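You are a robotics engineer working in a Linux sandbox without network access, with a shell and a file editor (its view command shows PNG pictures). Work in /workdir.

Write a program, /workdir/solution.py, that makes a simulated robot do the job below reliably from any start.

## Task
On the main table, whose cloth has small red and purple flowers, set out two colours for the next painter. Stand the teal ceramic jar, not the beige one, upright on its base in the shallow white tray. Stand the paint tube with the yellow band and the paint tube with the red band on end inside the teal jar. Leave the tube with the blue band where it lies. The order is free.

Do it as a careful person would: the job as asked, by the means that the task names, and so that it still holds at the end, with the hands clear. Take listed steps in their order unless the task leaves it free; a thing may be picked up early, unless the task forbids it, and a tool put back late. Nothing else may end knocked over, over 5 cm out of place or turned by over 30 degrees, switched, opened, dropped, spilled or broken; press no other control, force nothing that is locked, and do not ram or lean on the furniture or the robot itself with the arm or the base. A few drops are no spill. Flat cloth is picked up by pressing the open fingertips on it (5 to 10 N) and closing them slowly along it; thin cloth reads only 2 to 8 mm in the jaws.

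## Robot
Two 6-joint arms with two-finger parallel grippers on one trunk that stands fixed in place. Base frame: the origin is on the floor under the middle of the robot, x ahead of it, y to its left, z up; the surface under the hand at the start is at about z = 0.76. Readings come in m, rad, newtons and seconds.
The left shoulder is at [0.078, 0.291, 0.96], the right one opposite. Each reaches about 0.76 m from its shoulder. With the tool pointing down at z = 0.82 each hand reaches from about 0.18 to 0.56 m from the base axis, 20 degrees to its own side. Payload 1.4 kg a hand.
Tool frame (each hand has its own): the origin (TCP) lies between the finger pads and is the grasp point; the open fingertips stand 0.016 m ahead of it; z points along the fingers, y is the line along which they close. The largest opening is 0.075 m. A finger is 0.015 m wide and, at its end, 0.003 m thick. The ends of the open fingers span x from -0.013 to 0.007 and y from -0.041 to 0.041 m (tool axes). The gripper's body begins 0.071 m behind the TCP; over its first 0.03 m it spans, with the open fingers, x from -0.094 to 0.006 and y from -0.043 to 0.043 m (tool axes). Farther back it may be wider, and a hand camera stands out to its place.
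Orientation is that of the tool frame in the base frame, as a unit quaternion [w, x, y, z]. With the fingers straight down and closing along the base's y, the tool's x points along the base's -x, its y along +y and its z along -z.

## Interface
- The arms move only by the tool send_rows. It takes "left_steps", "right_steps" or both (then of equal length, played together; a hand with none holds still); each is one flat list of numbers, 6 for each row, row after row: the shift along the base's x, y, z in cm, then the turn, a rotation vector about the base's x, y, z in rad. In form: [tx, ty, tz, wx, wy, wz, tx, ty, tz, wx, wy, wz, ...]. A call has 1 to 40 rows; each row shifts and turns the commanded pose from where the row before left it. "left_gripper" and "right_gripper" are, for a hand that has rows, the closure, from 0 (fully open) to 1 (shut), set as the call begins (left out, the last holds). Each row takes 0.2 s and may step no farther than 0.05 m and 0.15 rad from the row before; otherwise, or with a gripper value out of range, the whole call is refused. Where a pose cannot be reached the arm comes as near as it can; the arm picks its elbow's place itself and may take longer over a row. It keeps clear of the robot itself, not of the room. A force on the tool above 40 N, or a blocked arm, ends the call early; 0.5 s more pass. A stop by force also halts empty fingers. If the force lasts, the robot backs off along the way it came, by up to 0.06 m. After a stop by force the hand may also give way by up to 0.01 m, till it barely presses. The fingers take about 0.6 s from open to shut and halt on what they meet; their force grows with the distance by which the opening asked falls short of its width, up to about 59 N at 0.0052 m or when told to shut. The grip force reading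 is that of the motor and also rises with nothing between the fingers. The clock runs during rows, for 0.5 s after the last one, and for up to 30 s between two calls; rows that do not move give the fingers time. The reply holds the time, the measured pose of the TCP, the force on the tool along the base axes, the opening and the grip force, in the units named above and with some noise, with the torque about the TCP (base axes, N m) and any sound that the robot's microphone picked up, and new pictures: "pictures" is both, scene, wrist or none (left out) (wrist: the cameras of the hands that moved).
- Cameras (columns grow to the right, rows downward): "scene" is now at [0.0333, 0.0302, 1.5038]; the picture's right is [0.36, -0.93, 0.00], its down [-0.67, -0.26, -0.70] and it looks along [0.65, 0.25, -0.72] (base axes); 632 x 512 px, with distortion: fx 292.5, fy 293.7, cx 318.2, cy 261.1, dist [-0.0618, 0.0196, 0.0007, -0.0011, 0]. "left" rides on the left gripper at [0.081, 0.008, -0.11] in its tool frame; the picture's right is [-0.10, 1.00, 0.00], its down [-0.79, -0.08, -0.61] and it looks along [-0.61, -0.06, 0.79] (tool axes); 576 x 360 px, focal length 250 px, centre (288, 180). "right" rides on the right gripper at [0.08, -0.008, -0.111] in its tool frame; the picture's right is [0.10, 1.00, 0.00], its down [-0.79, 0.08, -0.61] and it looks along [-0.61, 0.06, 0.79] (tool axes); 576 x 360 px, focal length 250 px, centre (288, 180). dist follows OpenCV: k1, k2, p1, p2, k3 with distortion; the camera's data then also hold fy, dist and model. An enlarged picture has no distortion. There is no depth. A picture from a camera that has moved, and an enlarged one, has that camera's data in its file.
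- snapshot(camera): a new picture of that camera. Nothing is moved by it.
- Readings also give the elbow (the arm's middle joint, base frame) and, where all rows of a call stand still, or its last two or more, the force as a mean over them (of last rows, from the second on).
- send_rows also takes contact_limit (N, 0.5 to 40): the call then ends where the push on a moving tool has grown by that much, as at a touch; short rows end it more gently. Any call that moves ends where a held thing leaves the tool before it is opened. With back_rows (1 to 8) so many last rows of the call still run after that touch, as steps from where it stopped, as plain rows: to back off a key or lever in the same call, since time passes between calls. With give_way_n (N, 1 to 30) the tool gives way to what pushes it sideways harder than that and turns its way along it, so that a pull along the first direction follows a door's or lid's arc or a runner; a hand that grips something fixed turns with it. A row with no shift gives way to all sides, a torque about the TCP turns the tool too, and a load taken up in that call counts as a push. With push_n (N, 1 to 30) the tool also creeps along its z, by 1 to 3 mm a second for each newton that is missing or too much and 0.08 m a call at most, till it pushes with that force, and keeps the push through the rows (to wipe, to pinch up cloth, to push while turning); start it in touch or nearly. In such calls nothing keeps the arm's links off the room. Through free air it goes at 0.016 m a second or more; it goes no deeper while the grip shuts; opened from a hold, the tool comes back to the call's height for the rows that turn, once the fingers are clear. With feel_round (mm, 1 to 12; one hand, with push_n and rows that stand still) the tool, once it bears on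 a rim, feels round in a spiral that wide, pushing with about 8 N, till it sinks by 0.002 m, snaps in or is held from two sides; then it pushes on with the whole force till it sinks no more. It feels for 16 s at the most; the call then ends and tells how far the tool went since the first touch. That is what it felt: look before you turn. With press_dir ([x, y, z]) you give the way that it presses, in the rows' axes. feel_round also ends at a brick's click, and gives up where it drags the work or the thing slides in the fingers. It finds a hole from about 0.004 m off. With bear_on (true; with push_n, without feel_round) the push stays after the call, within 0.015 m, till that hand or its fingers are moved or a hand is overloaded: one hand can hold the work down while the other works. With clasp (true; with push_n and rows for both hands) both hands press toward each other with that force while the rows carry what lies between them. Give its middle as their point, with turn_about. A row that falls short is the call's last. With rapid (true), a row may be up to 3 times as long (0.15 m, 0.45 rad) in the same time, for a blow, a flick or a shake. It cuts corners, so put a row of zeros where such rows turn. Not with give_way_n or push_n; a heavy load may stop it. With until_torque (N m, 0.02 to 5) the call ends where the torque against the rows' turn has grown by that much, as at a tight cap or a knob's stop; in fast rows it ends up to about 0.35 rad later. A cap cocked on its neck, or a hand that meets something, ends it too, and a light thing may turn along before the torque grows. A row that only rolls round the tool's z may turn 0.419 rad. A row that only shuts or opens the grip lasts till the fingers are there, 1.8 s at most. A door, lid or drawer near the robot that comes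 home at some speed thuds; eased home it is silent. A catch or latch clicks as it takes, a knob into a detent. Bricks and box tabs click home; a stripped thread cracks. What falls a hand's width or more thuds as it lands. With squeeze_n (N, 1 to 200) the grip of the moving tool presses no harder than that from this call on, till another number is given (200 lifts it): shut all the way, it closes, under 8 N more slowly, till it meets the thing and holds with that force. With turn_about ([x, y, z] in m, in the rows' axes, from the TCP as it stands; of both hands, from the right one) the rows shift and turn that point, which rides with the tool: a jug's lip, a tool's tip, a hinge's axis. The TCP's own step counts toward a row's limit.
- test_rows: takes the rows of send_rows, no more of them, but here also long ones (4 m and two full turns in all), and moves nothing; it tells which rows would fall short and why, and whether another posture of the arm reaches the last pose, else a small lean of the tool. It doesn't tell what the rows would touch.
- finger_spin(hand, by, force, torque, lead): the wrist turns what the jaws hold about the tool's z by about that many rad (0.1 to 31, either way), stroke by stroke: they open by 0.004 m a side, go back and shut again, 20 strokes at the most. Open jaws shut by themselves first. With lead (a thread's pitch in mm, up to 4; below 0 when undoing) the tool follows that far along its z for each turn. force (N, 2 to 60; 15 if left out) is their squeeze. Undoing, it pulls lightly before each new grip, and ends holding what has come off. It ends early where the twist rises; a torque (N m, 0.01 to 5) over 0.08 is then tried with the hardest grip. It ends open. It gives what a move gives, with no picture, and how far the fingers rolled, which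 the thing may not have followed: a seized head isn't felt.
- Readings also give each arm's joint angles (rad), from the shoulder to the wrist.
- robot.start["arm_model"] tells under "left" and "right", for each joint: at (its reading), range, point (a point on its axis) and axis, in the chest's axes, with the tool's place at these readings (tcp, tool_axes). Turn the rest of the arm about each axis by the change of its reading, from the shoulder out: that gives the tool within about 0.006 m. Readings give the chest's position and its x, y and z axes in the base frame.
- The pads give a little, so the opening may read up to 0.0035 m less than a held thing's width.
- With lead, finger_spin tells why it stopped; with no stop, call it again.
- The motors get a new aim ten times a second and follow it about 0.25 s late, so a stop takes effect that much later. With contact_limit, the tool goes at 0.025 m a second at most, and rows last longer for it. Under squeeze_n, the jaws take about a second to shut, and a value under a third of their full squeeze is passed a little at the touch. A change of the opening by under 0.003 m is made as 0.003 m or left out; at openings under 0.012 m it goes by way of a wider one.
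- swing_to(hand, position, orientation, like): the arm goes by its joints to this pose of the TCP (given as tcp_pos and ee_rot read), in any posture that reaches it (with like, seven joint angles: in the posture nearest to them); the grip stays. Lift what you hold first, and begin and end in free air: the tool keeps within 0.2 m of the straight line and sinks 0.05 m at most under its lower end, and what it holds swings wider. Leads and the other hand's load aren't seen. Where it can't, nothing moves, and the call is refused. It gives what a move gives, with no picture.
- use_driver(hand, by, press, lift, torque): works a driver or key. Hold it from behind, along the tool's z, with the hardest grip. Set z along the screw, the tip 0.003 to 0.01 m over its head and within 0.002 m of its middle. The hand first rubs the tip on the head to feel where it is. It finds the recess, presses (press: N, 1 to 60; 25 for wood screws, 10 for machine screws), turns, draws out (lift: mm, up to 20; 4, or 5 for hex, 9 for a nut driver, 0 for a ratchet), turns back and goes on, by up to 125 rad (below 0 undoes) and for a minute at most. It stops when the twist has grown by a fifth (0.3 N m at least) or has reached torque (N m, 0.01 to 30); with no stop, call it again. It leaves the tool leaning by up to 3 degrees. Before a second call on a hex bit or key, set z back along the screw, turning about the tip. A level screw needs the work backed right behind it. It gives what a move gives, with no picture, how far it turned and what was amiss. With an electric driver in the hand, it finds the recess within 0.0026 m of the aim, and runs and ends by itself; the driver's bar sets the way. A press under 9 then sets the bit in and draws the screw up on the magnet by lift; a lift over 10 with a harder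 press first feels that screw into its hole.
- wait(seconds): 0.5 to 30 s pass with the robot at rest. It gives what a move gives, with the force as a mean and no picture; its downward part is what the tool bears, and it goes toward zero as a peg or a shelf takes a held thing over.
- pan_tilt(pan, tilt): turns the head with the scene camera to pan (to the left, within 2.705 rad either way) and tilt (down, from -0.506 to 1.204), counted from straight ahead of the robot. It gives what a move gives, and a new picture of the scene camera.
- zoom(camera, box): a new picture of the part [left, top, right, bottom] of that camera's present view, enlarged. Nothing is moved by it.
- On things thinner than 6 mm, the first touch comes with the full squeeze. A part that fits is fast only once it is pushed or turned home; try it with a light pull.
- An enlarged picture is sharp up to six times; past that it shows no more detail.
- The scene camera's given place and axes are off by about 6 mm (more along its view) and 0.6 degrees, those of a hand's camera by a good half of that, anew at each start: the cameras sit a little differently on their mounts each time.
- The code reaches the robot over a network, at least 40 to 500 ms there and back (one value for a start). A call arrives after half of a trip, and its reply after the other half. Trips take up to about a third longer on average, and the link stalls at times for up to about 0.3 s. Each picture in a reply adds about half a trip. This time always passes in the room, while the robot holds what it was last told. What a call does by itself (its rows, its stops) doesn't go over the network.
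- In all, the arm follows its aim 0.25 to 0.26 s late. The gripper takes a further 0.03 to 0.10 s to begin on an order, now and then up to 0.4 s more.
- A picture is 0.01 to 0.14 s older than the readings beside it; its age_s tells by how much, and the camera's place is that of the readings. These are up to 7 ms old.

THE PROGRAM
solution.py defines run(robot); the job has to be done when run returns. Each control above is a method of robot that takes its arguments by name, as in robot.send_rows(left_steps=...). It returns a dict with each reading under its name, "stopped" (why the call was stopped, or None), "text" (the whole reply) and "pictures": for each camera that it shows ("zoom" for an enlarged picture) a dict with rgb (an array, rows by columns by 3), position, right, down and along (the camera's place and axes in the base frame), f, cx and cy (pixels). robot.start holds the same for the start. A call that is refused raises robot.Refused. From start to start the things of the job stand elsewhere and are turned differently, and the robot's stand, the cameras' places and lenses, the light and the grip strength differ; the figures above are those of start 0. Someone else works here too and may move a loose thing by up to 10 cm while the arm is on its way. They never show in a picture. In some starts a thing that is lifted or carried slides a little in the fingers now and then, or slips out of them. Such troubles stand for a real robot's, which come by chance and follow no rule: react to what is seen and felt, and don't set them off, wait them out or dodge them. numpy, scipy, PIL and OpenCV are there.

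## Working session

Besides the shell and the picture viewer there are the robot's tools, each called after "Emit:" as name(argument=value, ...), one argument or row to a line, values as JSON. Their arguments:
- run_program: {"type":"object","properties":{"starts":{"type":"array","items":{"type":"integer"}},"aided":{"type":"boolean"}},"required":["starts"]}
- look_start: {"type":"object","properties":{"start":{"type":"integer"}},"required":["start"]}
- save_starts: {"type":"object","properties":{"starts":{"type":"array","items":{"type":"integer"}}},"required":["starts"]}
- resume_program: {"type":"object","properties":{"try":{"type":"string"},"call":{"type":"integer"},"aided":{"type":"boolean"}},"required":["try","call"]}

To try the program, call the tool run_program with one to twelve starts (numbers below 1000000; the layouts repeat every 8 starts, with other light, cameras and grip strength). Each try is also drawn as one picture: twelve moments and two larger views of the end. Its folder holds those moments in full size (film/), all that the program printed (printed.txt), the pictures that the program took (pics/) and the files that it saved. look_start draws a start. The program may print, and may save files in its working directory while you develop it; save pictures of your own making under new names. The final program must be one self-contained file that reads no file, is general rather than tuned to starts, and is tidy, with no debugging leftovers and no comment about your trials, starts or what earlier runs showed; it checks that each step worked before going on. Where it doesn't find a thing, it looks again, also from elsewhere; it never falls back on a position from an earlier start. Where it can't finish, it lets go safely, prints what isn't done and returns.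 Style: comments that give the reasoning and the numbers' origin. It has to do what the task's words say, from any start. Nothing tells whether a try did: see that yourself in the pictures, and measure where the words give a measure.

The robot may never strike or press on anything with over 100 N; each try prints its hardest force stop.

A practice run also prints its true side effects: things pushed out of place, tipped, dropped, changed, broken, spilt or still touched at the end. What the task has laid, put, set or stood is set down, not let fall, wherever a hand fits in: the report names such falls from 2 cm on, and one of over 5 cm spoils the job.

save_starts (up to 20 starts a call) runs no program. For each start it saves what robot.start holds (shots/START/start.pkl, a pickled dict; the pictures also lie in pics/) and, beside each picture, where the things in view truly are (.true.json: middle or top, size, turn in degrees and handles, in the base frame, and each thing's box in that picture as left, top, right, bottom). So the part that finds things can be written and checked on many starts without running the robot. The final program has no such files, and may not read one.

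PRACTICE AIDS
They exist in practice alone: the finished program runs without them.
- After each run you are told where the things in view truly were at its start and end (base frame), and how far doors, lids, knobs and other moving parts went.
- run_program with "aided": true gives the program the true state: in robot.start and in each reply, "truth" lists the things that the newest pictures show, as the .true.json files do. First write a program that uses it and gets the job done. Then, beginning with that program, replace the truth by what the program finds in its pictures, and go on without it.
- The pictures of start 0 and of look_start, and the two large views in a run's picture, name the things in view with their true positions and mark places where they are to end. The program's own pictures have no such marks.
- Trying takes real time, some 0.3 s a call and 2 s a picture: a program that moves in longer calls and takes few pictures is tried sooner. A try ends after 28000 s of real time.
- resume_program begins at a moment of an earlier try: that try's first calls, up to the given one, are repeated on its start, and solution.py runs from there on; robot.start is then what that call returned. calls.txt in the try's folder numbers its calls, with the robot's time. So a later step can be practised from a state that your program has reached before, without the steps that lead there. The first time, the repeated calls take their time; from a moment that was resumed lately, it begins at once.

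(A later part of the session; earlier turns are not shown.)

```bash
cd /workdir && cat src/a_base.py src/b_view.py
```

```text
import copy
import itertools

import cv2
import numpy as np
from scipy.optimize import least_squares
from scipy.spatial import cKDTree
from scipy.spatial.transform import Rotation

TABLE = 0.76                      # height of the cloth, from the robot's data sheet
UP = np.array([0.0, 0.0, 1.0])
HANDS = ("left", "right")
deg = np.radians
norm = np.linalg.norm


class Retry(Exception):
    """A step did not work out; the table is looked at afresh before another go."""


# ---------------------------------------------------------------- geometry

def unit(v):
    return np.asarray(v, float) / norm(v)


def turn(rotvec):
    return cv2.Rodrigues(np.asarray(rotvec, float))[0]


def rotvec(R):
    return Rotation.from_matrix(R).as_rotvec()


def heading(angle):
    return np.array([np.cos(angle), np.sin(angle), 0.0])


def bearing(v):
    return np.arctan2(v[1], v[0])


class Pose:
    """A place p and axes R (columns). a @ b chains poses; a(points) maps points."""

    def __init__(self, p=(0, 0, 0), R=np.eye(3)):
        self.p, self.R = np.array(p, float), np.array(R, float)

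    def __call__(self, points):
        return np.asarray(points, float) @ self.R.T + self.p

    def __matmul__(self, other):
        return Pose(self(other.p), self.R @ other.R)

    def inv(self):
        return Pose(-self.R.T @ self.p, self.R.T)

    def moved(self, shift, spin=(0, 0, 0)):
        return Pose(self.p + shift, turn(spin) @ self.R)

    def plus(self, step):
        return self.moved(step[:3], step[3:])

    def minus(self, other):
        """The shift and turn (base axes) that lead from other to this pose."""
        return np.r_[self.p - other.p, rotvec(self.R @ other.R.T)]


def tool_axes(azimuth, tilt, side=0.0):
    """Fingers down, swung by tilt towards azimuth and by side round that direction."""
    return turn(UP * azimuth) @ turn([side, 0, 0]) @ turn([0, -tilt, 0]) @ np.diag([-1.0, 1, -1])


def ring(radius, z, count=48):
    a = np.linspace(0, 2 * np.pi, count, endpoint=False)
    return np.c_[radius * np.cos(a), radius * np.sin(a), np.full(count, z)]


# ---------------------------------------------------------------- pictures

class View:
    """A picture without distortion, and the pose of its camera (right, down, along)."""

    def __init__(self, picture):
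        axes = np.c_[picture["right"], picture["down"], picture["along"]]
        self.pose = Pose(picture["position"], Rotation.from_matrix(axes).as_matrix())
        self.K = np.array([[picture["f"], 0, picture["cx"] - 0.5],
                           [0, picture.get("fy", picture["f"]), picture["cy"] - 0.5],
                           [0, 0, 1]])
        self.rgb = np.ascontiguousarray(picture["rgb"])
        if picture.get("dist") is not None:
            self.rgb = cv2.undistort(self.rgb, self.K, np.array(picture["dist"], float))
        self.size = self.rgb.shape[1::-1]
        self.cues = {}

    def project(self, points):
        d = (np.asarray(points) - self.pose.p) @ self.pose.R @ self.K.T
        return d[..., :2] / np.maximum(d[..., 2:], 1e-3)

    def shows(self, pixels, border=0):
        return np.all((pixels >= border) & (pixels <= np.array(self.size) - 1 - border), axis=-1)

    def rays(self, pixels):
        pixels = np.asarray(pixels, float)
        ones = np.ones(pixels.shape[:-1] + (1,))
        return np.concatenate([pixels, ones], -1) @ np.linalg.inv(self.K).T @ self.pose.R.T

    def at_height(self, pixels, z):
        d = self.rays(pixels)
        return self.pose.p + d * (z - self.pose.p[2]) / d[..., 2:]

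    def homography(self, z):
        """From (x, y) on the level plane at height z to pixels."""
        return self.K @ self.pose.R.T @ np.c_[[1, 0, 0], [0, 1, 0], UP * z - self.pose.p]

    def cue(self, name):
        """How much each pixel shows a colour, 0 to about 1, whatever the light."""
        if not self.cues:
            rgb = cv2.GaussianBlur(self.rgb.astype(np.float32), (0, 0), 0.8)
            # The bright, nearly grey pixels are cloth or wall: they give white.
            flat = rgb[::4, ::4].reshape(-1, 3)
            low, high = flat.min(1), flat.max(1)
            pale = flat[(low >= np.percentile(low, 70)) & (high < 1.35 * low + 5)]
            rgb /= np.median(pale, 0) if len(pale) > 50 else np.percentile(high, 90)
            r, g, b = cv2.split(rgb)
            top = rgb.max(2)
            scale = np.maximum(top, 0.3)          # no colour is read from dark noise
            self.cues = {"red": (r - np.maximum(g, b) - np.abs(g - b)) / scale,
                         "yellow": (np.minimum(r, g) - b - np.abs(r - g)) / scale,
                         "blue": (b - np.maximum(r, g)) / scale,
                         "teal": np.minimum((np.minimum(g, b) - r) / scale, 0.3) / 0.3,
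                         "black": 1 - top / 0.6}
            self.cues = {k: np.clip(c, 0, 1) for k, c in self.cues.items()}
            self.cues["white"] = rgb.min(2)
        return self.cues[name]

    def sample(self, name, pixels):
        """A cue's values at pixels; 0 outside the picture."""
        grid = np.clip(pixels, -99, 9999).astype(np.float32).reshape(-1, pixels.shape[-2], 2)
        return cv2.remap(self.cue(name), grid, None, cv2.INTER_LINEAR).reshape(pixels.shape[:-1])

    def blobs(self, name, level):
        """Middles and areas (pixels) of the patches of a colour."""
        mask = cv2.morphologyEx((self.cue(name) > level).astype(np.uint8), cv2.MORPH_CLOSE,
                                np.ones((5, 5), np.uint8))
        _, _, stats, middles = cv2.connectedComponentsWithStats(mask)
        return zip(middles[1:], stats[1:, cv2.CC_STAT_AREA])

    def pixel_size(self, point):
        return (point - self.pose.p) @ self.pose.R[:, 2] / self.K[0, 0]


def vertex(a, b, c):
    """Where the parabola through three equally spaced values peaks, from the middle one."""
    return np.clip((a - c) / (2 * (a - 2 * b + c) - 1e-9), -0.5, 0.5)


class Cloth:
    """A flat map of the flowered cloth, by which a hand's camera finds its true pose."""

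    CELLS = np.array([[0, 0.001, 0.15], [0.001, 0, -0.65], [0, 0, 1]])   # 1 mm a cell
    SIZE = (1300, 1000)

    def __init__(self, views):
        self.map = np.zeros(self.SIZE[::-1], np.float32)
        self.known = np.zeros(self.SIZE[::-1], np.uint8)
        for view in views:
            grey = view.cue("white")
            warped, inside = (self.from_above(view, a, TABLE) for a in (grey, np.ones_like(grey)))
            blend = cv2.distanceTransform((inside > 0.999).astype(np.uint8), cv2.DIST_L2, 3) / 20
            blend = np.where(self.known, np.minimum(blend, 1), blend > 0)
            self.map += blend * (warped - self.map)
            self.known |= inside > 0.999

    @classmethod
    def from_above(cls, view, image, z):
        return cv2.warpPerspective(image, view.homography(z) @ cls.CELLS, cls.SIZE,
                                   flags=cv2.INTER_LINEAR | cv2.WARP_INVERSE_MAP)

    def cut_out(self, view, points):
        """Forget the part of the map that a thing hides in view: it is not flat cloth."""
        shadow = view.at_height(view.project(points), TABLE)
        cells = np.c_[shadow[:, :2], np.ones(len(shadow))] @ np.linalg.inv(self.CELLS).T
        cv2.fillConvexPoly(self.known, cv2.convexHull(cells[:, :2].astype(np.int32)), 0)

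    def match(self, view, scale, half, reach):
        """Points of the cloth, and the pixels at which view shows them."""
        back = np.linalg.inv(view.homography(TABLE) @ self.CELLS)
        expected, known = (cv2.warpPerspective(a, back, view.size,
                                               flags=cv2.INTER_LINEAR | cv2.WARP_INVERSE_MAP)
                           for a in (self.map, self.known.astype(np.float32)))
        rays = view.rays(np.dstack(np.meshgrid(*map(np.arange, view.size))))
        known *= rays[..., 2] < -0.2 * norm(rays, axis=2)    # not at a grazing angle
        seen, expected, known = (
            cv2.resize(a, None, fx=scale, fy=scale, interpolation=cv2.INTER_AREA)
            for a in (view.cue("white"), expected, known))
        usable = cv2.erode((known > 0.99).astype(np.uint8), np.ones((2 * half + 1,) * 2, np.uint8),
                           borderValue=0)
        corners = cv2.goodFeaturesToTrack(expected, 250, 0.02, 0.8 * half, mask=usable,
                                          blockSize=half)
        pairs = []
        for x, y in [] if corners is None else corners[:, 0].astype(int):
            x0, y0 = max(x - half - reach, 0), max(y - half - reach, 0)
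            score = cv2.matchTemplate(seen[y0:y + half + reach + 1, x0:x + half + reach + 1],
                                      expected[y - half:y + half + 1, x - half:x + half + 1],
                                      cv2.TM_CCOEFF_NORMED)
            _, best, _, (i, j) = cv2.minMaxLoc(score)
            if best > 0.75 and 0 < i < score.shape[1] - 1 and 0 < j < score.shape[0] - 1:
                pairs.append([[x, y], [x0 + half + i + vertex(*score[j, i - 1:i + 2]),
                                       y0 + half + j + vertex(*score[j - 1:j + 2, i])]])
        pairs = (np.reshape(pairs, (-1, 2, 2)) + 0.5) / scale - 0.5
        return view.at_height(pairs[:, 0], TABLE), pairs[:, 1]

    def locate(self, view):
        """Put view.pose right. Returns the matches, or None if too little cloth shows."""
        guess, trial = view.pose, copy.copy(view)

        def misfit(step):
            trial.pose = guess.plus(step)
            return np.r_[(trial.project(points) - pixels).ravel(), step[:3] / 0.02, step[3:] / 0.1]

        # The first search spans 56 px, which is 12 degrees; then the fine ones follow.
        for scale, half, reach in ((0.5, 10, 28), (1, 13, 7), (1, 13, 3)):
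            points, pixels = self.match(trial, scale, half, reach)
            if len(points) >= 8 and scale < 1:
                agree = cv2.findHomography(trial.project(points), pixels, cv2.RANSAC, 3.0)[1]
                points, pixels = points[agree.ravel() > 0], pixels[agree.ravel() > 0]
            if len(points) < 8:
                return None
            step = least_squares(misfit, trial.pose.minus(guess), loss="cauchy",
                                 f_scale=0.5 / scale ** 2, x_scale=[1, 1, 1, 4, 4, 4]).x
            good = norm(misfit(step)[:-6].reshape(-1, 2), axis=1) < 1.2
        if good.sum() < 20 or np.ptp(pixels[good, 0]) < 200:
            return None
        view.pose = trial.pose
        return points[good], pixels[good]
```

```bash
cd /workdir && cat src/c_things.py
```

```text
# ---------------------------------------------------------------- the things

def along_outline(corners, count):
    """Points spread evenly along a closed outline."""
    closed = np.vstack([corners, corners[:1]])
    run = np.r_[0, np.cumsum(norm(np.diff(closed, axis=0), axis=1))]
    at = np.linspace(0, run[-1], count, endpoint=False)
    return np.stack([np.interp(at, run, c) for c in closed.T], 1)


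def silhouette(points, pixels, count):
    hull = cv2.convexHull(pixels.astype(np.float32), returnPoints=False).ravel()
    return along_outline(points[hull], count)


class Thing:
    """A rigid shape with a pose, which is fitted to the colour edges in pictures."""

    pose = None
    quality = 0.0     # the share of the outline in view at which an edge was found

    def outlines(self, view):
        """Yields (cue, closed outline in the thing's frame, which of its points to use)."""
        raise NotImplementedError

    def edges(self, view, reach):
        """Looks across the outline, up to reach metres each way, for the cue's edge."""
        reach = int(np.clip(reach / view.pixel_size(self.pose.p), 2, 60))
        steps = np.arange(-reach - 4, reach + 5)
        for cue, points, use in self.outlines(view):
            pixels = view.project(self.pose(points))
            ahead = np.roll(pixels, -1, 0) - np.roll(pixels, 1, 0)
            outward = np.c_[ahead[:, 1], -ahead[:, 0]] / (norm(ahead, axis=1)[:, None] + 1e-9)
            outward *= np.sign(cv2.contourArea(pixels.astype(np.float32), oriented=True))
            lines = pixels[:, None] + steps[:, None] * outward[:, None]
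            use = use & view.shows(pixels, 5)
            profile = view.sample(cue, lines)
            # The fall of the cue over four pixels; of two edges the nearer is preferred.
            fall = profile[:, :-4] - profile[:, 4:] + profile[:, 1:-3] - profile[:, 3:-1]
            fall *= view.shows(lines[:, 4:]) * (1 - 0.4 * (steps[2:-2] / (reach + 2)) ** 2)
            row, k = np.arange(len(fall)), fall[:, 1:-1].argmax(1) + 1
            offset = steps[k + 2] + vertex(fall[row, k - 1], fall[row, k], fall[row, k + 1])
            found = pixels + offset[:, None] * outward
            # An edge against something black may be a finger in front: it counts less.
            weight = np.where(view.sample("black", found + 4 * outward) > 0.35, 0.35, 1.0)
            hit = use & (fall[row, k] > 0.2)
            yield points[hit], found[hit], outward[hit], weight[hit], use.sum()

    def fit(self, views, slack, reaches=(0.008, 0.004, 0.002, 0.0015)):
        """Fits the pose. slack: how far it may shift and turn, along and about base axes."""
        start, slack = self.pose, np.array(slack, float) + 1e-9
        x = np.zeros(6)

        def gaps(pose):
            return np.concatenate([((view.project(pose(points)) - found) * outward).sum(1)
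                                   * view.pixel_size(start.p)
                                   for view, points, found, outward, _, _ in edges])

        def misfit(x):
            # Cauchy's loss, so that false and hidden edges have little say.
            gap = gaps(start.plus(x * slack)) / (0.25 * reach)
            return np.r_[weight * np.sign(gap) * np.sqrt(np.log1p(gap ** 2)), 0.5 * x]

        self.quality = 0.0
        for reach in reaches:
            edges = [(view,) + e for view in views for e in self.edges(view, reach)]
            if sum(len(e[1]) for e in edges) < 12:
                self.pose = start
                return 0.0
            weight = np.concatenate([e[4] for e in edges])
            x = least_squares(misfit, x, method="lm", max_nfev=100).x
            self.pose = start.plus(x * slack)
        self.quality = (np.abs(gaps(self.pose)) < 0.001).sum() / sum(e[5] for e in edges)
        return self.quality


ON_TABLE = (0.03, 0.03, 0, 0, 0, 0.5)      # slack of a thing that rests on a level top


class Jar(Thing):
    """The teal jar; origin under the middle of its base, z along its axis.

    The sizes are measured in enlarged pictures.
    """

    HEIGHT, TOP, FOOT, WALL, FLOOR = 0.131, 0.043, 0.0355, 0.003, 0.004
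    name = "teal jar"

    def corners(self):
        return np.vstack([ring(self.FOOT, 0.001), ring(self.TOP, self.HEIGHT)])

    def outlines(self, view):
        corners = self.corners()
        yield "teal", silhouette(corners, view.project(self.pose(corners)), 120), np.ones(120, bool)

    def radius(self, height):
        return np.interp(height, (0, self.HEIGHT), (self.FOOT, self.TOP))

    def surface(self):
        return np.vstack([ring(self.radius(z), z) for z in np.linspace(0, self.HEIGHT, 24)])

    def middle(self):
        return self.pose(UP * self.HEIGHT / 2)

    def guesses(self, view):
        for pixel, area in view.blobs("teal", 0.6):
            spot = view.at_height(pixel, TABLE + self.HEIGHT / 2)
            if 0.3 < area * view.pixel_size(spot) ** 2 / (2 * self.TOP * self.HEIGHT) < 2:
                yield Pose(spot - UP * self.HEIGHT / 2)


class Tube(Thing):
    """A paint tube; origin in the middle of its crimped end, x to the cap, y along the crimp.

    The sizes are measured in enlarged pictures. The body is round at the shoulder and
    flattens evenly into the crimp.
    """

    LENGTH, SHOULDER, BAND, CAP = 0.104, 0.084, (0.043, 0.0663), (0.0895, 0.102)
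    RADIUS, CAP_RADIUS, CRIMP = 0.011, 0.007, (0.017, 0.001)
    REST, SLOPE = 0.005, deg(4)      # lying, it rests on its shoulder and its crimp

    def __init__(self, colour):
        self.colour, self.name = colour, colour + " tube"

    def section(self, s, angles=np.linspace(0, 2 * np.pi, 48, endpoint=False)):
        wide, thick = (np.interp(s, (0.004, self.SHOULDER), (c, self.RADIUS)) for c in self.CRIMP)
        return np.c_[np.full(len(angles), s), wide * np.cos(angles), thick * np.sin(angles)]

    def cap(self):
        return np.vstack([ring(self.CAP_RADIUS, s, 16)[:, [2, 0, 1]] for s in self.CAP])

    def corners(self):
        return np.vstack([self.section(0), self.section(self.SHOULDER), self.cap()])

    def surface(self):
        return np.vstack([self.section(s)[::3] for s in np.linspace(0, self.SHOULDER, 18)]
                         + [self.cap()])

    def middle(self):
        return self.pose([np.mean(self.BAND), 0, 0])

    def outlines(self, view):
        near, far = (self.section(s) for s in self.BAND)
        normal = np.cross(np.roll(near + far, -1, 0) - np.roll(near + far, 1, 0), far - near)
        facing = ((self.pose.inv()(view.pose.p) - near) * normal).sum(1) > 0
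        if 8 < facing.sum() < len(facing):
            first = np.flatnonzero(facing & ~np.roll(facing, 1))[0]
            arc = (first + np.arange(facing.sum())) % len(facing)
            yield (self.colour, along_outline(np.vstack([near[arc], far[arc[::-1]]]), 60),
                   np.ones(60, bool))
        # The cap has a clear edge only where it stands out past the body.
        cap = silhouette(self.cap(), view.project(self.pose(self.cap())), 36)
        body = view.project(self.pose(self.corners()[:96])).astype(np.float32)
        body = cv2.convexHull(body)
        yield "black", cap, np.array([cv2.pointPolygonTest(body, tuple(p), True) < -2
                                      for p in view.project(self.pose(cap))])

    def lying(self, spot, yaw):
        """The pose of a tube that lies with its band at spot, the cap towards yaw."""
        R = turn(UP * yaw) @ turn([0, -self.SLOPE, 0])
        return Pose([*(spot - R[:, 0] * np.mean(self.BAND))[:2], TABLE + self.REST], R)

    def guesses(self, view):
        # Points on the upper side: the band, the white label on both sides of it, the cap.
        top = np.linspace(0.25, 0.75, 5) * np.pi
        band = np.vstack([self.section(s, top) for s in (0.047, 0.055, 0.062)])
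        label = np.vstack([self.section(s, top) for s in (0.012, 0.03, 0.072, 0.078)])
        cap = np.c_[np.linspace(0.093, 0.101, 5), np.zeros(5), np.zeros(5)]
        # Glare splits the band at a high level, flowers join it at a low one: try both.
        for pixel, area in [b for level in (0.28, 0.48) for b in view.blobs(self.colour, level)]:
            spot = view.at_height(pixel, TABLE + 0.013)
            if 0.25 < area * view.pixel_size(spot) ** 2 / 0.025 ** 2 < 1.5:
                poses = [self.lying(spot, yaw) for yaw in deg(np.arange(0, 360, 5))]
                black, white, colour = (
                    view.sample(cue, view.project([p(points) for p in poses])).clip(0, most).mean(1)
                    for cue, points, most in (("black", cap, 0.6), ("white", label, 0.9),
                                              (self.colour, band, 0.5)))
                best = np.argmax(black + white + colour)
                if black[best] > 0.3 and white[best] > 0.55 and colour[best] > 0.3:
                    yield poses[best]


class Tray(Thing):
    """The white tray; origin under its middle, x along its length.

    White on white, it is known by its rim: a thin bright line above shaded walls.
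    The sizes are those of that line, measured in enlarged pictures.
    """

    HALF, HEIGHT, FLOOR = np.array([0.0981, 0.0681]), 0.025, 0.003
    name = "white tray"

    def corners(self):
        x, y = self.HALF + 0.002
        return np.array(list(itertools.product((-x, x), (-y, y), (0, self.HEIGHT))))

    def surface(self):
        rim = along_outline(self.corners()[[1, 3, 7, 5]], 140)
        return np.vstack([rim - UP * drop for drop in (0, 0.008, 0.016)])

    def middle(self):
        return self.pose(UP * self.HEIGHT / 2)

    def rim(self, count):
        """Points on the straight parts of the rim, and the outward direction at each."""
        points, outward = [], []
        for axis, sign in itertools.product((0, 1), (-1, 1)):
            side = np.full((count, 3), self.HEIGHT)
            side[:, axis] = sign * self.HALF[axis]
            side[:, 1 - axis] = np.linspace(-1, 1, count) * (self.HALF[1 - axis] - 0.015)
            points.append(side)
            outward.append(np.tile(sign * np.eye(3)[axis], (count, 1)))
        return np.vstack(points), np.vstack(outward)

    def edges(self, view, reach):
        points, outward = self.rim(25)
        step = 0.0005
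        offsets = np.arange(-round(reach / step) - 7, round(reach / step) + 8) * step
        lines = view.project(self.pose(points[:, None] + offsets[:, None] * outward[:, None]))
        profile = view.sample("white", lines)
        ridge = profile[:, 6:-6] - np.maximum(profile[:, :-12], profile[:, 12:])
        row, k = np.arange(len(ridge)), ridge[:, 1:-1].argmax(1) + 1
        found = lines[row, k + 6]
        across = view.project(self.pose(points + 0.001 * np.cross(UP, outward)))
        across -= view.project(self.pose(points))
        normal = np.c_[across[:, 1], -across[:, 0]] / (norm(across, axis=1)[:, None] + 1e-9)
        use = view.shows(found, 5)
        hit = use & (ridge[row, k] > 0.03)
        yield points[hit], found[hit], normal[hit], np.ones(hit.sum()), use.sum()

    def seen_scale(self, view):
        """The tray's size as view shows it, over its true size; None if a side is hidden."""
        points, found = next(self.edges(view, 0.005))[:2]
        found = self.pose.inv()(view.at_height(found, TABLE + self.HEIGHT))
        sides = [sign * found[points[:, axis] == sign * self.HALF[axis], axis]
                 for axis, sign in itertools.product((0, 1), (-1, 1))]
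        if min(map(len, sides)) < 8:
            return None
        return sum(map(np.median, sides)) / (2 * self.HALF.sum())

    def guesses(self, view):
        """The best places for a rectangle of thin bright lines with a plain inside."""
        grey = Cloth.from_above(view, view.cue("white"), TABLE + self.HEIGHT)
        ridge = cv2.morphologyEx(grey, cv2.MORPH_TOPHAT, np.ones((7, 7), np.uint8))
        ink = cv2.morphologyEx(grey, cv2.MORPH_BLACKHAT, np.ones((15, 15), np.uint8))
        ridge, ink = (cv2.resize(np.minimum(a / 0.12, 1), None, fx=0.25, fy=0.25,
                                 interpolation=cv2.INTER_AREA) for a in (ridge, ink))
        points = self.rim(60)[0]
        inside = np.array(list(itertools.product(*(np.arange(0.025 - h, h - 0.025, 0.003)
                                                   for h in self.HALF), [0])))
        found = []
        for yaw in deg(np.arange(0, 180, 3)):
            score = 0
            for image, where, sign in ((ridge, points, 1), (ink, inside, -1)):
                kernel = np.zeros((65, 65), np.float32)      # cells of 4 mm
                cells = np.rint(where @ turn(UP * yaw).T / 0.004).astype(int) + 32
                kernel[cells[:, 0], cells[:, 1]] = 1
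                score = score + sign * cv2.filter2D(image, -1, kernel / kernel.sum())
            _, best, _, cell = cv2.minMaxLoc(score)
            spot = Cloth.CELLS @ [4 * cell[0] + 1.5, 4 * cell[1] + 1.5, 1]
            found.append((best, Pose([spot[0], spot[1], TABLE], turn(UP * yaw))))
        for _, pose in sorted(found, key=lambda f: -f[0])[:3]:
            yield pose
```

```bash
cd /workdir && cat src/d_arm.py
```

```text
# ---------------------------------------------------------------- the arms

OPEN = 0.075
TIP = np.array([0.001, 0, 0.016])         # middle of the fingers' ends, in the tool frame
TIP_CORNER = np.array([0.007, 0, 0.016])  # their corner on the camera's side


def finger_points(opening):
    """The fingers' edges in the tool frame, as enlarged side views show them.

    A finger is a wedge: straight on the camera's side, sloping at 45 degrees on the
    other, and a quarter of its length thick.
    """
    back = np.linspace(0, 0.075, 16)      # distance from the tip
    points = [np.c_[0.007 - across * (0.012 + back),
                    sign * (opening / 2 + outer * (0.0025 + 0.25 * back)), TIP[2] - back]
              for across in np.linspace(0, 1, 5) for outer in (0, 1) for sign in (-1, 1)]
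    return np.vstack(points)


def body_points():
    """The gripper's body, the wrist and the camera, in the tool frame."""
    boxes = (((-0.094, -0.045, -0.1), (0.006, 0.045, -0.06)),
             ((-0.125, -0.035, -0.2), (0.02, 0.035, -0.14)),
             ((0.0, -0.015, -0.125), (0.07, 0.015, -0.11)),
             ((0.066, -0.02, -0.125), (0.095, 0.02, -0.097)))
    return np.vstack([list(itertools.product(*np.linspace(a, b, 5).T)) for a, b in boxes])


BODY = body_points()


class Arm:
    """One arm: its kinematics, and what is known of how far its readings are off."""

    JOINTS = [0, 1, 3, 4, 5, 6]     # the third of the seven readings is a dummy
    ELBOW = 2

    def __init__(self, start, side):
        self.side, self.sign = side, 1 if side == "left" else -1
        model = start["arm_model"][side]
        chest = Pose(start["chest position"], np.transpose(start["chest axes"]))
        self.zero = np.array(model["at"])[self.JOINTS]
        self.low, self.high = np.array(model["range"])[self.JOINTS].T
        self.axes = np.array([unit(chest.R @ model["axis"][j]) for j in self.JOINTS])
        self.points = chest(model["point"])[self.JOINTS]
        self.home = chest @ Pose(model["tcp"],
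                                 Rotation.from_matrix(np.transpose(model["tool_axes"])).as_matrix())
        self.sightings = []          # (joint angles, true pose minus reading)
        self.read(start)
        self.command = self.reading
        self.mount = self.reading.inv() @ View(start["pictures"][side]).pose
        self.load = None             # the thing in the fingers

    def read(self, reply):
        w, x, y, z = reply[self.side + "_ee_rot"]
        self.reading = Pose(reply[self.side + "_tcp_pos"],
                            Rotation.from_quat([x, y, z, w]).as_matrix())
        self.q = np.array(reply[self.side + "_joint angles"])[self.JOINTS]
        self.width = reply[self.side + "_width"]

    def forward(self, q):
        """The tool's pose at joint angles q, and its Jacobian."""
        link, axes, points = Pose(), [], []
        for axis, point, angle in zip(self.axes, self.points, q - self.zero):
            axes.append(link.R @ axis)
            points.append(link(point))
            R = turn(axis * angle)
            link = link @ Pose(point - R @ point, R)
        tool = link @ self.home
        return tool, np.c_[np.cross(axes, tool.p - np.array(points)), axes].T

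    def inverse(self, pose, q=None):
        """The joint angles that come nearest to a pose, and how far short they fall."""
        if q is None:
            swing = (self.azimuth(pose.p) - self.azimuth(self.home.p)) * self.axes[0, 2]
            q = np.array([self.zero[0] + swing, 0.7, 1.4, 0.4, 1.57, 0.0])
        weight = np.array([1, 1, 1, 0.2, 0.2, 0.2])      # a radian counts as 0.2 m
        for _ in range(60):
            tool, J = self.forward(q)
            miss, J = pose.minus(tool) * weight, J * weight[:, None]
            if norm(miss) < 1e-4:
                break
            step = J.T @ np.linalg.solve(J @ J.T + (2e-5 + 0.02 * norm(miss)) * np.eye(6), miss)
            q = np.clip(q + step * min(1, 0.5 / np.abs(step).max()),
                        self.low + 0.01, self.high - 0.01)
        return q, norm(miss)

    def azimuth(self, point):
        return bearing(point - self.points[0])

    def distance(self, point):
        return norm((point - self.points[0])[:2])

    def reaches(self, pose, bend=0.5):
        """Whether the true pose can be taken with room left to correct it.

        An elbow straighter than bend makes large joint moves of small corrections.
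        """
        q, short = self.inverse(self.as_read(pose))
        return (short < 5e-4 and q[self.ELBOW] > bend
                and min((q - self.low).min(), (self.high - q).min()) > 0.1)

    def error_causes(self, q):
        """What each cause of error does to the tool's pose at q, at its usual size."""
        tool, J = self.forward(q)
        zero, one = np.zeros((3, 3)), np.eye(3)
        return np.hstack([
            J * [0.008, 0.008, 0.008, 0.012, 0.012, 0.012],         # joints' zeros
            J * J[2] * 0.03,                                        # sag, with gravity's lever
            np.vstack([tool.R, zero]) * 0.004, np.vstack([zero, tool.R]) * 0.05,   # the hand's seat
            np.vstack([one, zero]) * 0.01,                          # the map's shift ...
            np.r_[np.cross(UP, tool.p), UP][:, None] * 0.01])       # ... and turn

    def error(self, q):
        """True pose minus reading at q: a Gaussian process over all the sightings."""
        if not self.sightings:
            return np.zeros(6)
        angles = np.array([s[0] for s in self.sightings] + [q])
        causes = np.vstack([self.error_causes(a) for a in angles])
        # What the causes leave over: 1.5 mm and 0.3 degrees, alike within half a radian.
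        rest = np.diag(np.repeat([0.0015, 0.005], 3) ** 2)
        alike = np.exp(-((angles[:, None] - angles) ** 2).sum(2) / 0.5)
        cover = causes @ causes.T + np.kron(alike, rest)
        # The joints' play has changed since the older sightings: the last one counts most.
        noise = np.kron(np.diag([0.5] * (len(self.sightings) - 1) + [0.01]), rest)
        seen = np.concatenate([s[1] for s in self.sightings])
        return cover[-6:, :-6] @ np.linalg.solve(cover[:-6, :-6] + noise, seen)

    def sighted(self, camera, reading, q):
        """Takes note of where the hand's camera truly was at a reading."""
        error = (camera @ self.mount.inv()).minus(reading)
        # Sightings from nearly the same posture are replaced; the newest ten suffice.
        self.sightings = [s for s in self.sightings if norm(s[0] - q) > 0.15][-9:] + [(q, error)]

    def tool(self):
        """The tool's true pose."""
        return self.reading.plus(self.error(self.q))

    def as_read(self, pose):
        """What the readings will say when the tool truly has this pose."""
        return pose.plus(-self.error(self.inverse(pose)[0]))

    def seen_fingertips(self, view):
        """The middle of the open fingertips in the tool frame, as the camera's given mount has it."""
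        camera = self.mount
        rays = []
        for sign in (-1, 1):
            pixel = view.project(view.pose(camera.inv()([0, sign * self.width / 2, TIP[2]])))
            x, y = pixel.astype(int) - 30
            crop = cv2.resize(view.rgb[y:y + 90, x:x + 60].max(2), None, fx=4, fy=4,
                              interpolation=cv2.INTER_CUBIC)
            dark, light = np.percentile(crop, (8, 80))
            _, labels, stats, _ = cv2.connectedComponentsWithStats(
                (crop < 0.6 * dark + 0.4 * light).astype(np.uint8))
            rows, columns = np.nonzero(labels == 1 + np.argmax(stats[1:, cv2.CC_STAT_AREA]))
            tip = [x + (columns[rows < rows.min() + 8].mean() - 1.5) / 4, y + (rows.min() - 2) / 4]
            rays.append(camera.R @ view.pose.R.T @ view.rays(tip))
        # The tips' middles are the opening and a finger's thickness apart: that gives the range.
        far = np.linalg.lstsq(np.c_[-rays[0], rays[1]], [0, self.width + 0.004, 0], rcond=None)[0]
        return camera.p + (far[0] * rays[0] + far[1] * rays[1]) / 2


class Body:
    """The robot's controls, in true poses: moves, grips and located pictures."""

    def __init__(self, robot):
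        self.robot = robot
        self.arms = [Arm(robot.start, side) for side in HANDS]
        self.overview = View(robot.start["pictures"]["scene"])
        self.scene_picture = robot.start["pictures"]["scene"]
        self.scene_error = np.zeros(6)
        self.cloth = None

    def note(self, reply):
        for arm in self.arms:
            arm.read(reply)
        return reply

    def play(self, paths, **options):
        """Sends the arms' commands through lists of poses. Returns whether they got there."""
        length = max(map(len, paths.values()))
        for first in range(0, length, 40):
            steps = {}
            for arm, path in paths.items():
                rows = []
                for k in range(first, min(first + 40, length)):
                    pose = path[min(k, len(path) - 1)]
                    rows += list(pose.minus(arm.command) * [100, 100, 100, 1, 1, 1])
                    arm.command = pose
                steps[arm.side + "_steps"] = [float(x) for x in rows]
            reply = self.note(self.robot.send_rows(**steps, **options))
            if reply["stopped"] or "out of reach" in reply["text"]:
                print("  the move ended early:", reply["stopped"] or "out of reach")
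                for arm in paths:
                    arm.command = arm.reading
                return False
        return True

    @staticmethod
    def joint_path(arm, goal, step):
        """Rows that turn the joints evenly: a straight line may run a joint into its end."""
        start = arm.inverse(arm.command, arm.q)[0]
        end = arm.inverse(goal)[0]
        fine = [arm.forward(start + (end - start) * k)[0] for k in np.linspace(0, 1, 21)]
        rate = np.array([b.minus(a) for a, b in zip(fine, fine[1:])]) * 20
        # A row of `step` metres may turn by 3.5 times as many radians. The sine starts and
        # ends the move gently, and needs pi / 2 times the rows.
        rows = max(norm(rate[:, :3], axis=1).max(), norm(rate[:, 3:], axis=1).max() / 3.5) / step
        shares = (1 - np.cos(np.linspace(0, np.pi, int(rows * np.pi / 2) + 3)[1:])) / 2
        return [arm.forward(start + (end - start) * k)[0] for k in shares]

    def travel(self, goals, step=0.038, **options):
        """A long move through free air, of one arm or both."""
        paths = {arm: self.joint_path(arm, arm.as_read(goal), step) for arm, goal in goals.items()}
        if not self.play(paths, **options):
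            raise Retry("a move through the air was cut short")

    def line(self, arm, goal, step=0.012, **options):
        """A straight move. The command keeps its lead over the tool, which carries the load."""
        change = arm.as_read(goal).minus(arm.reading)
        rows = int(max(norm(change[:3]), norm(change[3:]) / 4) / step) + 1
        path, q = [], arm.q
        for k in range(1, rows + 1):
            pose = arm.command.plus(change * k / rows)
            q, short = arm.inverse(pose, q)
            path.append(pose if short < 5e-4 else arm.forward(q)[0])
        return self.play({arm: path}, **options)

    def settle(self, arm, goal, within=0.002, step=0.012, tries=5, **options):
        """A straight move, repeated till the joints' friction leaves it close enough."""
        for attempt in range(tries):
            miss = goal.minus(arm.tool())
            if norm(miss[:3]) < within and norm(miss[3:]) < deg(2):
                break
            # Later corrections are damped: a sticking joint breaks loose with a jump.
            share = 1.0 if attempt == 0 else 0.8
            if not self.line(arm, arm.tool().plus(share * miss), step, **options):
                raise Retry("the hand was stopped on its way")
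        return norm(goal.p - arm.tool().p)

    def grip(self, arm, opening, squeeze=200):
        """Sets the fingers' opening, standing still while they move (0.6 s, slowly 1 s)."""
        closure = float(np.clip(1 - opening / OPEN, 0, 1))
        self.play({arm: [arm.command] * (4 if opening else 6)}, squeeze_n=squeeze,
                  **{arm.side + "_gripper": closure})
        return arm.width

    def turn_head(self, pan, tilt):
        reply = self.note(self.robot.pan_tilt(pan=pan, tilt=tilt))
        self.scene_picture = reply["pictures"]["scene"]
        self.overview = self.scene_view(self.scene_picture)

    def scene_view(self, picture):
        view = View(picture)
        view.pose = view.pose.plus(self.scene_error)
        return view

    def enlarge(self, camera, whole, point, half):
        """An enlarged picture of the part within half metres of a point."""
        width, height = whole.size
        x = np.clip(half / whole.pixel_size(point), width / 12, width / 2 - 1)
        y = x * height / width
        u, v = np.clip(whole.project(point), (x, y), (width - x, height - y))
        box = [int(u - x), int(v - y), int(u + x), int(v + y)]
        return self.robot.zoom(camera=camera, box=box)["pictures"]["zoom"]

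    def scene(self, point, half):
        return self.scene_view(self.enlarge("scene", self.overview, point, half))

    def hand_view(self, arm):
        """A picture from a hand's camera, located by the cloth where enough of it shows."""
        view = View(self.robot.snapshot(camera=arm.side)["pictures"][arm.side])
        view.pose = arm.tool() @ arm.mount
        view.matches = self.cloth.locate(view)
        if view.matches:
            arm.sighted(view.pose, arm.reading, arm.q)
        return view

    def hand_closeup(self, arm, whole, point, half):
        view = View(self.enlarge(arm.side, whole, point, half))
        view.pose = whole.pose
        return view
```

```bash
cd /workdir && cat src/e_job.py src/z_dev.py mk.sh; cat t7.py | head -60
```

```text
# ---------------------------------------------------------------- the job

class Job(Body):

    def __init__(self, robot):
        super().__init__(robot)
        self.jar, self.tray = Jar(), Tray()
        self.tubes = [Tube("yellow"), Tube("red")]
        self.things = [self.jar, self.tray, *self.tubes, Tube("blue")]
        self.stood = []                # the tubes that have been put into the jar

    # ------------------------------------------------------------ looking

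    def park(self, arms=None):
        """Beside the robot and high, the hands hide nothing of the table from the head."""
        self.travel({arm: Pose([0.25, 0.47 * arm.sign, 1.0], tool_axes(0.7 * arm.sign, 0.25))
                     for arm in arms or self.arms})

    def table_views(self):
        """Four enlarged pictures, of about 1 mm a pixel, cover all that the arms reach."""
        return [self.scene(np.array([x, y, TABLE]), 0.31)
                for x, y in ((0.75, 0.17), (0.75, -0.25), (0.38, 0.17), (0.38, -0.22))]

    @staticmethod
    def search(thing, views):
        """Finds a thing that rests on the table; its pose is None if it is not there."""
        found = [(0.0, None)]
        for view in views:
            for thing.pose in thing.guesses(view):
                if view.shows(view.project(thing.middle())):
                    found.append((thing.fit([view], ON_TABLE), thing.pose))
        thing.quality, thing.pose = max(found, key=lambda f: f[0])
        if thing.quality < 0.4:
            thing.pose = None
        return thing.pose is not None

    def survey(self, views):
        for thing in self.things:
            if thing not in self.stood:
                self.search(thing, views)
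        self.cloth = Cloth(views)
        for thing in self.things:
            if thing.pose is not None:
                self.cloth.cut_out(views[0], thing.pose(thing.corners()))

    def calibrate(self):
        """Maps the cloth, and finds by it the errors of the cameras' mounts and of the arms."""
        self.park()
        self.turn_head(0.0, 0.9)
        views = self.table_views()
        self.survey(views)
        shots, tips = [], {arm: [] for arm in self.arms}
        for x, y, z, azimuth, tilt in ((0.36, 0.17, 0.97, -0.3, 0.0), (0.45, 0.13, 0.97, -0.2, 0.55)):
            self.travel({arm: Pose([x, y * arm.sign, z], tool_axes(azimuth * arm.sign, tilt))
                         for arm in self.arms}, left_gripper=0.0, right_gripper=0.0)
            self.note(self.robot.wait(seconds=0.5))
            for arm in self.arms:
                view = self.hand_view(arm)
                tips[arm].append(arm.seen_fingertips(view))
                if view.matches:
                    shots.append((arm, arm.reading, arm.q, view))
        for arm in self.arms:
            # The camera sees the tips' corners; blur takes 1.5 mm off them.
            shift = TIP_CORNER - [0.0005, 0, 0.0015] - np.array(tips[arm])
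            shift = shift[norm(shift, axis=1) < 0.018]
            if len(shift):
                arm.mount = arm.mount.moved(shift.mean(0))
            arm.sightings = []
            print("  mount", arm.side, np.round(shift * 1000, 1).tolist())

        # Seen from a head that leans other than it is said to, the map is skewed, and the
        # hands' pictures do not quite fit it. The lean that makes them fit is the true one.
        eye, starts = self.overview.pose.p, [shot[3].pose for shot in shots]

        def misfit(x):
            gaps = [x[:2] / 0.02]
            for (*_, view), start, step in zip(shots, starts, x[2:].reshape(-1, 6)):
                view.pose = start.plus(step)
                rays = (view.matches[0] - eye) @ turn([x[0], x[1], 0]).T
                points = eye + rays * (TABLE - eye[2]) / rays[:, 2:]
                gaps.append((view.project(points) - view.matches[1]).ravel())
            return np.concatenate(gaps)

        x = least_squares(misfit, np.zeros(2 + 6 * len(shots)), loss="cauchy", f_scale=0.5,
                          x_scale=0.002).x
        misfit(x)
        self.correct_scene(views, [0, 0, 0, x[0], x[1], 0])
        # The head's height sets the map's scale; the tray's known size gives it.
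        scale = 1.0
        if self.search(self.tray, views):
            best = min(views, key=lambda v: norm(v.project(self.tray.middle()) - np.divide(v.size, 2)))
            scale = np.clip(self.tray.seen_scale(best) or 1.0, 0.97, 1.03)
        below = np.array([eye[0], eye[1], TABLE])
        self.correct_scene(views, [*((eye - below) * (1 / scale - 1)), 0, 0, 0])
        for arm, reading, q, view in shots:
            arm.sighted(Pose(below + (view.pose.p - below) / scale, view.pose.R), reading, q)
        self.survey(views)
        print("  scene", np.degrees(x[:2]).round(2), round(scale, 4), len(shots))

    def correct_scene(self, views, step):
        self.scene_error += step
        for view in views + [self.overview]:
            view.pose = view.pose.plus(np.array(step))

    def clearance(self, points, but=()):
        """The least distance from points to the things on the table."""
        others = [t.pose(t.surface()) for t in self.things if t.pose is not None and t not in but]
        return cKDTree(np.vstack(others)).query(points)[0].min() if others else 1.0

    # ------------------------------------------------------------ the jar

    def rim_grip(self, arm, tilt, side):
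        """The pose that pinches the jar's wall at one side, one finger in the jar.

        The jar is wider than the fingers open. The fingers' straight edges dip under the
        rim along a chord, which has to be short enough for the inner one to fit the curve.
        """
        depth = min(0.03, 0.038 / np.tan(tilt))
        chord = depth * np.tan(tilt)
        centre = self.jar.pose(UP * Jar.HEIGHT)
        offset = Jar.TOP - 0.004
        azimuth = arm.azimuth(centre) + side * np.arcsin(offset / arm.distance(centre))
        ahead = heading(azimuth)
        corner = centre + side * offset * np.cross(UP, ahead) + ahead * (chord / 2 - 0.002) - UP * depth
        R = tool_axes(azimuth, tilt)
        return Pose(corner - R @ TIP_CORNER, R), depth

    def track_jar(self, arm):
        """Refits the jar in the hand's picture, so that its place is right for that hand."""
        view = self.hand_view(arm)
        before = self.jar.pose
        quality = self.jar.fit([view], (0.02, 0.02, 0.005, 0, 0, 0), (0.016, 0.008, 0.004, 0.002))
        print("  jar seen", round(quality, 2), np.round(1000 * (self.jar.pose.p - before.p), 1))
        if quality < 0.3 or norm(self.jar.pose.p - before.p) > 0.025:
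            raise Retry("the jar is not where it was")

    def move_jar(self):
        jar = self.jar
        arm = min(self.arms, key=lambda a: max(a.distance(jar.pose.p), a.distance(self.tray.pose.p)))
        for tilt in deg(np.arange(40, 75, 2)):
            grip, depth = self.rim_grip(arm, tilt, arm.sign)
            if arm.reaches(grip) and arm.reaches(grip.moved(UP * 0.05), 0.3):
                break
        else:
            return self.fetch_jar(arm)
        print("  tilt", np.degrees(tilt))
        back = -heading(arm.azimuth(grip.p))
        self.travel({arm: grip.moved(UP * 0.06 + back * 0.1)}, **{arm.side + "_gripper": 0.4})
        self.track_jar(arm)
        for height in (depth + 0.02, depth + 0.008):
            self.settle(arm, self.rim_grip(arm, tilt, arm.sign)[0].moved(UP * height), 0.004)
            self.track_jar(arm)
        print("  miss", self.settle(arm, self.rim_grip(arm, tilt, arm.sign)[0], step=0.006))
        self.track_jar(arm)
        print("  width", self.grip(arm, 0, squeeze=40))
        hold = arm.tool().inv() @ jar.pose
        self.settle(arm, arm.tool().moved(UP * 0.05), 0.008, step=0.008, tries=2)
        for height in (0.045, 0.02):
            jar.pose = arm.tool() @ hold
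            views = [self.scene(jar.middle(), 0.13), self.hand_view(arm)]
            jar.fit(views, (0.01, 0.01, 0.01, 0.15, 0.15, 0), (0.016, 0.008, 0.004, 0.002))
            print("  held", jar.quality, jar.pose.p, jar.pose.R[:, 2], arm.width)
            hold = arm.tool().inv() @ jar.pose
            spot = self.tray.pose(UP * Tray.FLOOR)
            spin = turn(UP * (arm.azimuth(spot) - arm.azimuth(jar.pose.p)))
            goal = Pose(spot, spin @ upright(jar.pose.R, jar.pose.R[:, 2], UP)) @ hold.inv()
            self.settle(arm, goal.moved(UP * height), 0.004, step=0.015, tries=3)
        self.settle(arm, goal.moved(UP * -0.003), 0.003, step=0.004, tries=3)
        self.grip(arm, 0.035)
        self.line(arm, arm.tool().moved(UP * (depth + 0.04)))

    # ------------------------------------------------------------ the tubes

    def tube_grip(self, tube, tilt, side, flip, skew=0.0):
        """The pose that takes a lying tube by the round part between band and shoulder."""
        azimuth = bearing(-tube.pose.R[:, 0]) + np.pi * flip + skew
        R = tool_axes(azimuth, tilt, side)
        # The fingers' lowest corner stays 3 mm off the cloth, well under the tube's axis.
        corner = tube.pose([0.073, 0, 0]) - 0.006 * heading(azimuth)
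        return Pose(corner - UP * 0.007 - R @ TIP_CORNER, R)

    def track_tube(self, arm, tube):
        view = self.hand_view(arm)
        before = tube.middle()
        close = self.hand_closeup(arm, view, before, 0.07)
        quality = tube.fit([close], ON_TABLE)
        print("  tube seen", round(quality, 2), np.round(1000 * (tube.middle() - before), 1),
              bool(view.matches))
        if quality < 0.35:
            raise Retry(f"the {tube.name} is not where it was")

    def pick_tube(self, arm, tube):
        for tilt in deg(np.arange(10, 48, 4)):
            grip = self.tube_grip(tube, tilt, 0, 0)
            if arm.reaches(grip, 0.7) and arm.reaches(grip.moved(UP * 0.08)):
                break
        print("  tilt", np.degrees(tilt))
        self.travel({arm: grip.moved(UP * 0.08)}, **{arm.side + "_gripper": 1 - 0.046 / OPEN})
        self.track_tube(arm, tube)
        self.settle(arm, self.tube_grip(tube, tilt, 0, 0).moved(UP * 0.028), 0.003)
        self.track_tube(arm, tube)
        print("  miss", self.settle(arm, self.tube_grip(tube, tilt, 0, 0), step=0.006))
        self.track_tube(arm, tube)
        print("  width", self.grip(arm, 0, squeeze=15))
        hold = arm.tool().inv() @ tube.pose
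        hold.p[1] -= hold([0.07, 0, 0])[1]
        self.line(arm, arm.tool().moved(UP * 0.08))
        return hold

    @staticmethod
    def crimp_grip(tube_pose, arm, rake=deg(32), overlap=0.017):
        """The pose that pinches the crimp from behind, the camera towards the arm's base."""
        along = tube_pose.R[:, 0]
        wide = tube_pose.R[:, 1] * np.sign(tube_pose.R[:, 1] @ (arm.points[0] - tube_pose.p))
        z = along * np.cos(rake) - wide * np.sin(rake)
        x = along * np.sin(rake) + wide * np.cos(rake)
        R = np.c_[x, np.cross(z, x), z]
        return Pose(tube_pose([overlap, 0, 0]) - R @ TIP, R)

    def see_in_air(self, tube, arm, slack):
        whole = self.hand_view(arm)
        before = tube.pose
        views = [self.scene(tube.middle(), 0.07), self.hand_closeup(arm, whole, tube.middle(), 0.08)]
        tube.fit(views, slack, (0.014, 0.008, 0.004, 0.002, 0.0015))
        change = tube.pose.minus(before)
        print("  in air", round(tube.quality, 2), np.round(1000 * change[:3], 1),
              np.round(np.degrees(change[3:]), 1), bool(whole.matches))

    def hand_over(self, giver, taker, tube, hold):
        spot = np.array([0.4, 0.0, 0.89])
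        azimuth = giver.azimuth(spot) - 0.25 * giver.sign
        lean = deg(35)
        along = -(UP * np.cos(lean) + heading(azimuth) * np.sin(lean))
        wide = np.cross(UP, heading(azimuth)) * np.sign(hold.R[1, 1])
        R = np.c_[along, wide, np.cross(along, wide)]
        show = Pose(spot - along * 0.07, R)
        print("  reach", giver.reaches(show @ hold.inv()), taker.reaches(self.crimp_grip(show, taker)))
        self.travel({giver: show @ hold.inv()}, step=0.025)
        self.travel({taker: self.crimp_grip(show, taker, overlap=-0.04)},
                    **{taker.side + "_gripper": 1 - 0.036 / OPEN})
        tube.pose = giver.tool() @ hold
        self.see_in_air(tube, taker, (0.01, 0.01, 0.01, 0.15, 0.15, 0.15))
        self.settle(taker, self.crimp_grip(tube.pose, taker, overlap=-0.008), 0.003)
        self.see_in_air(tube, taker, (0.005, 0.005, 0.005, 0.05, 0.05, 0.05))
        print("  miss", self.settle(taker, self.crimp_grip(tube.pose, taker), step=0.006))
        print("  width", self.grip(taker, 0, squeeze=20), giver.width)
        hold = taker.tool().inv() @ tube.pose
        self.grip(giver, 0.05)
        self.line(giver, giver.tool().moved(-0.07 * giver.tool().R[:, 2]))
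        self.park([giver])
        print("  width", taker.width)
        tube.pose = taker.tool() @ hold
        self.see_in_air(tube, taker, (0.005, 0.005, 0.005, 0.15, 0.15, 0.15))
        return taker.tool().inv() @ tube.pose

    def insert(self, arm, tube, hold, side):
        jar = self.jar
        azimuth = arm.azimuth(jar.pose.p)
        ahead, across = heading(azimuth), np.cross(UP, heading(azimuth))
        R = tool_axes(azimuth, deg(32))
        R = upright(R, R @ hold.R[:, 0], -UP)
        cap = jar.pose(UP * Jar.FLOOR) + ahead * 0.007 + across * side * 0.013
        goal = Pose(cap - R @ hold([Tube.LENGTH, 0, 0]), R)
        self.line(arm, arm.tool().moved(UP * (1.0 - arm.tool().p[2])), 0.02)
        self.travel({arm: goal.moved(UP * (Jar.HEIGHT + 0.02))}, step=0.025)
        tube.pose = arm.tool() @ hold
        self.see_in_air(tube, arm, (0.005, 0.005, 0.005, 0.1, 0.1, 0.1))
        for height in (Jar.HEIGHT + 0.005, 0.08, 0.035, 0.0):
            print("  miss", self.settle(arm, goal.moved(UP * height), 0.003, step=0.008))
            self.hand_view(arm)
        self.scene(jar.middle(), 0.1)
        self.grip(arm, 0.014)
        self.line(arm, arm.tool().moved(UP * 0.06), 0.008)
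        self.hand_view(arm)
        self.line(arm, arm.tool().moved(UP * 0.07), 0.015, **{arm.side + "_gripper": 0.0})
        self.hand_view(arm)
        self.stood.append(tube)
        tube.pose = None

    def work(self):
        self.calibrate()
        for t in self.things:
            print(" ", t.name, t.middle().round(4), round(t.quality, 2))
        self.park([self.arms[1]])
        self.move_jar()
        for tube, side in zip(self.tubes, (1, -1)):
            self.park()
            self.survey(self.table_views())
            print(" ", self.jar.pose.p, self.jar.quality)
            hold = self.pick_tube(self.arms[1], tube)
            hold = self.hand_over(self.arms[1], self.arms[0], tube, hold)
            self.insert(self.arms[0], tube, hold, side)
        self.park()
        self.scene(self.jar.middle(), 0.1)


def upright(R, axis, to):
    """R after the least turn that brings axis onto `to`."""
    return Rotation.align_vectors([to], [axis])[0].as_matrix() @ R


def run(robot):
    Job(robot).work()


_run = run
def run(robot):
    import pickle, traceback, sys, io
    np.set_printoptions(precision=4, suppress=True, linewidth=150)
    log = [("start", {}, robot.start)]
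    class Rec:
        start = robot.start; Refused = robot.Refused
        def __getattr__(self, name):
            def call(**kw):
                r = getattr(robot, name)(**kw); log.append((name, kw, r)); return r
            return call
    out = sys.stdout; buf = io.StringIO()
    class Tee:
        def write(self, s): buf.write(s if s != "\n" else f"   [{len(log)-1}]\n")
        def flush(self): pass
    sys.stdout = Tee()
    try: _run(Rec())
    except Exception: print(traceback.format_exc())
    sys.stdout = out
    open("out.txt", "w").write(buf.getvalue()); pickle.dump(log, open("log.pkl", "wb"))
    print("\n".join(l for l in buf.getvalue().split("\n") if not l.startswith("  ") )[-700:])
cd /workdir; cat src/[a-e]_*.py > clean.py; if [ "$1" = final ]; then cp clean.py solution.py; else cat clean.py src/z_dev.py > solution.py; fi; python3 -c "import solution"
import pickle,time,glob
for f in ('a_base','b_view','c_things'): exec(open(f'src/{f}.py').read())
np.set_printoptions(precision=1,suppress=True,linewidth=150)
def draw(view,things,im=None):
    im=view.rgb.copy() if im is None else im
    for t in things:
        if isinstance(t,Tray): L=[t.rim(25)[0]]
        else: L=[p[u] for c,p,u in t.outlines(view)]
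        if isinstance(t,Tube): L.append(t.section(0))
        for P in L:
            for u,v in view.project(t.pose(P)): cv2.circle(im,(int(round(u*4)),int(round(v*4))),3,(255,0,255),-1,shift=2)
    return im
if __name__=='__main__':
  ims=[]
  for f in sorted(glob.glob('runs/00[45]*/log.pkl')):
    L=pickle.load(open(f,'rb')); print(f)
    tiles=[View(r['pictures']['zoom']) for n,c,r in L if n=='tile']
    for t in (Jar(),Tray(),Tube('yellow'),Tube('red'),Tube('blue')):
        out=[]; t0=time.time()
        for v in tiles:
            for g in t.guesses(v):
                t.pose=g; q=t.fit(tiles,ON_TABLE); out.append((q,t.pose))
        out.sort(key=lambda o:-o[0]); t.pose=out[0][1]
        print('  ',t.name,1000*t.middle(),round(np.degrees(bearing(t.pose.R[:,0])),1),[round(float(q),2) for q,p in out],round(time.time()-t0,2))
```

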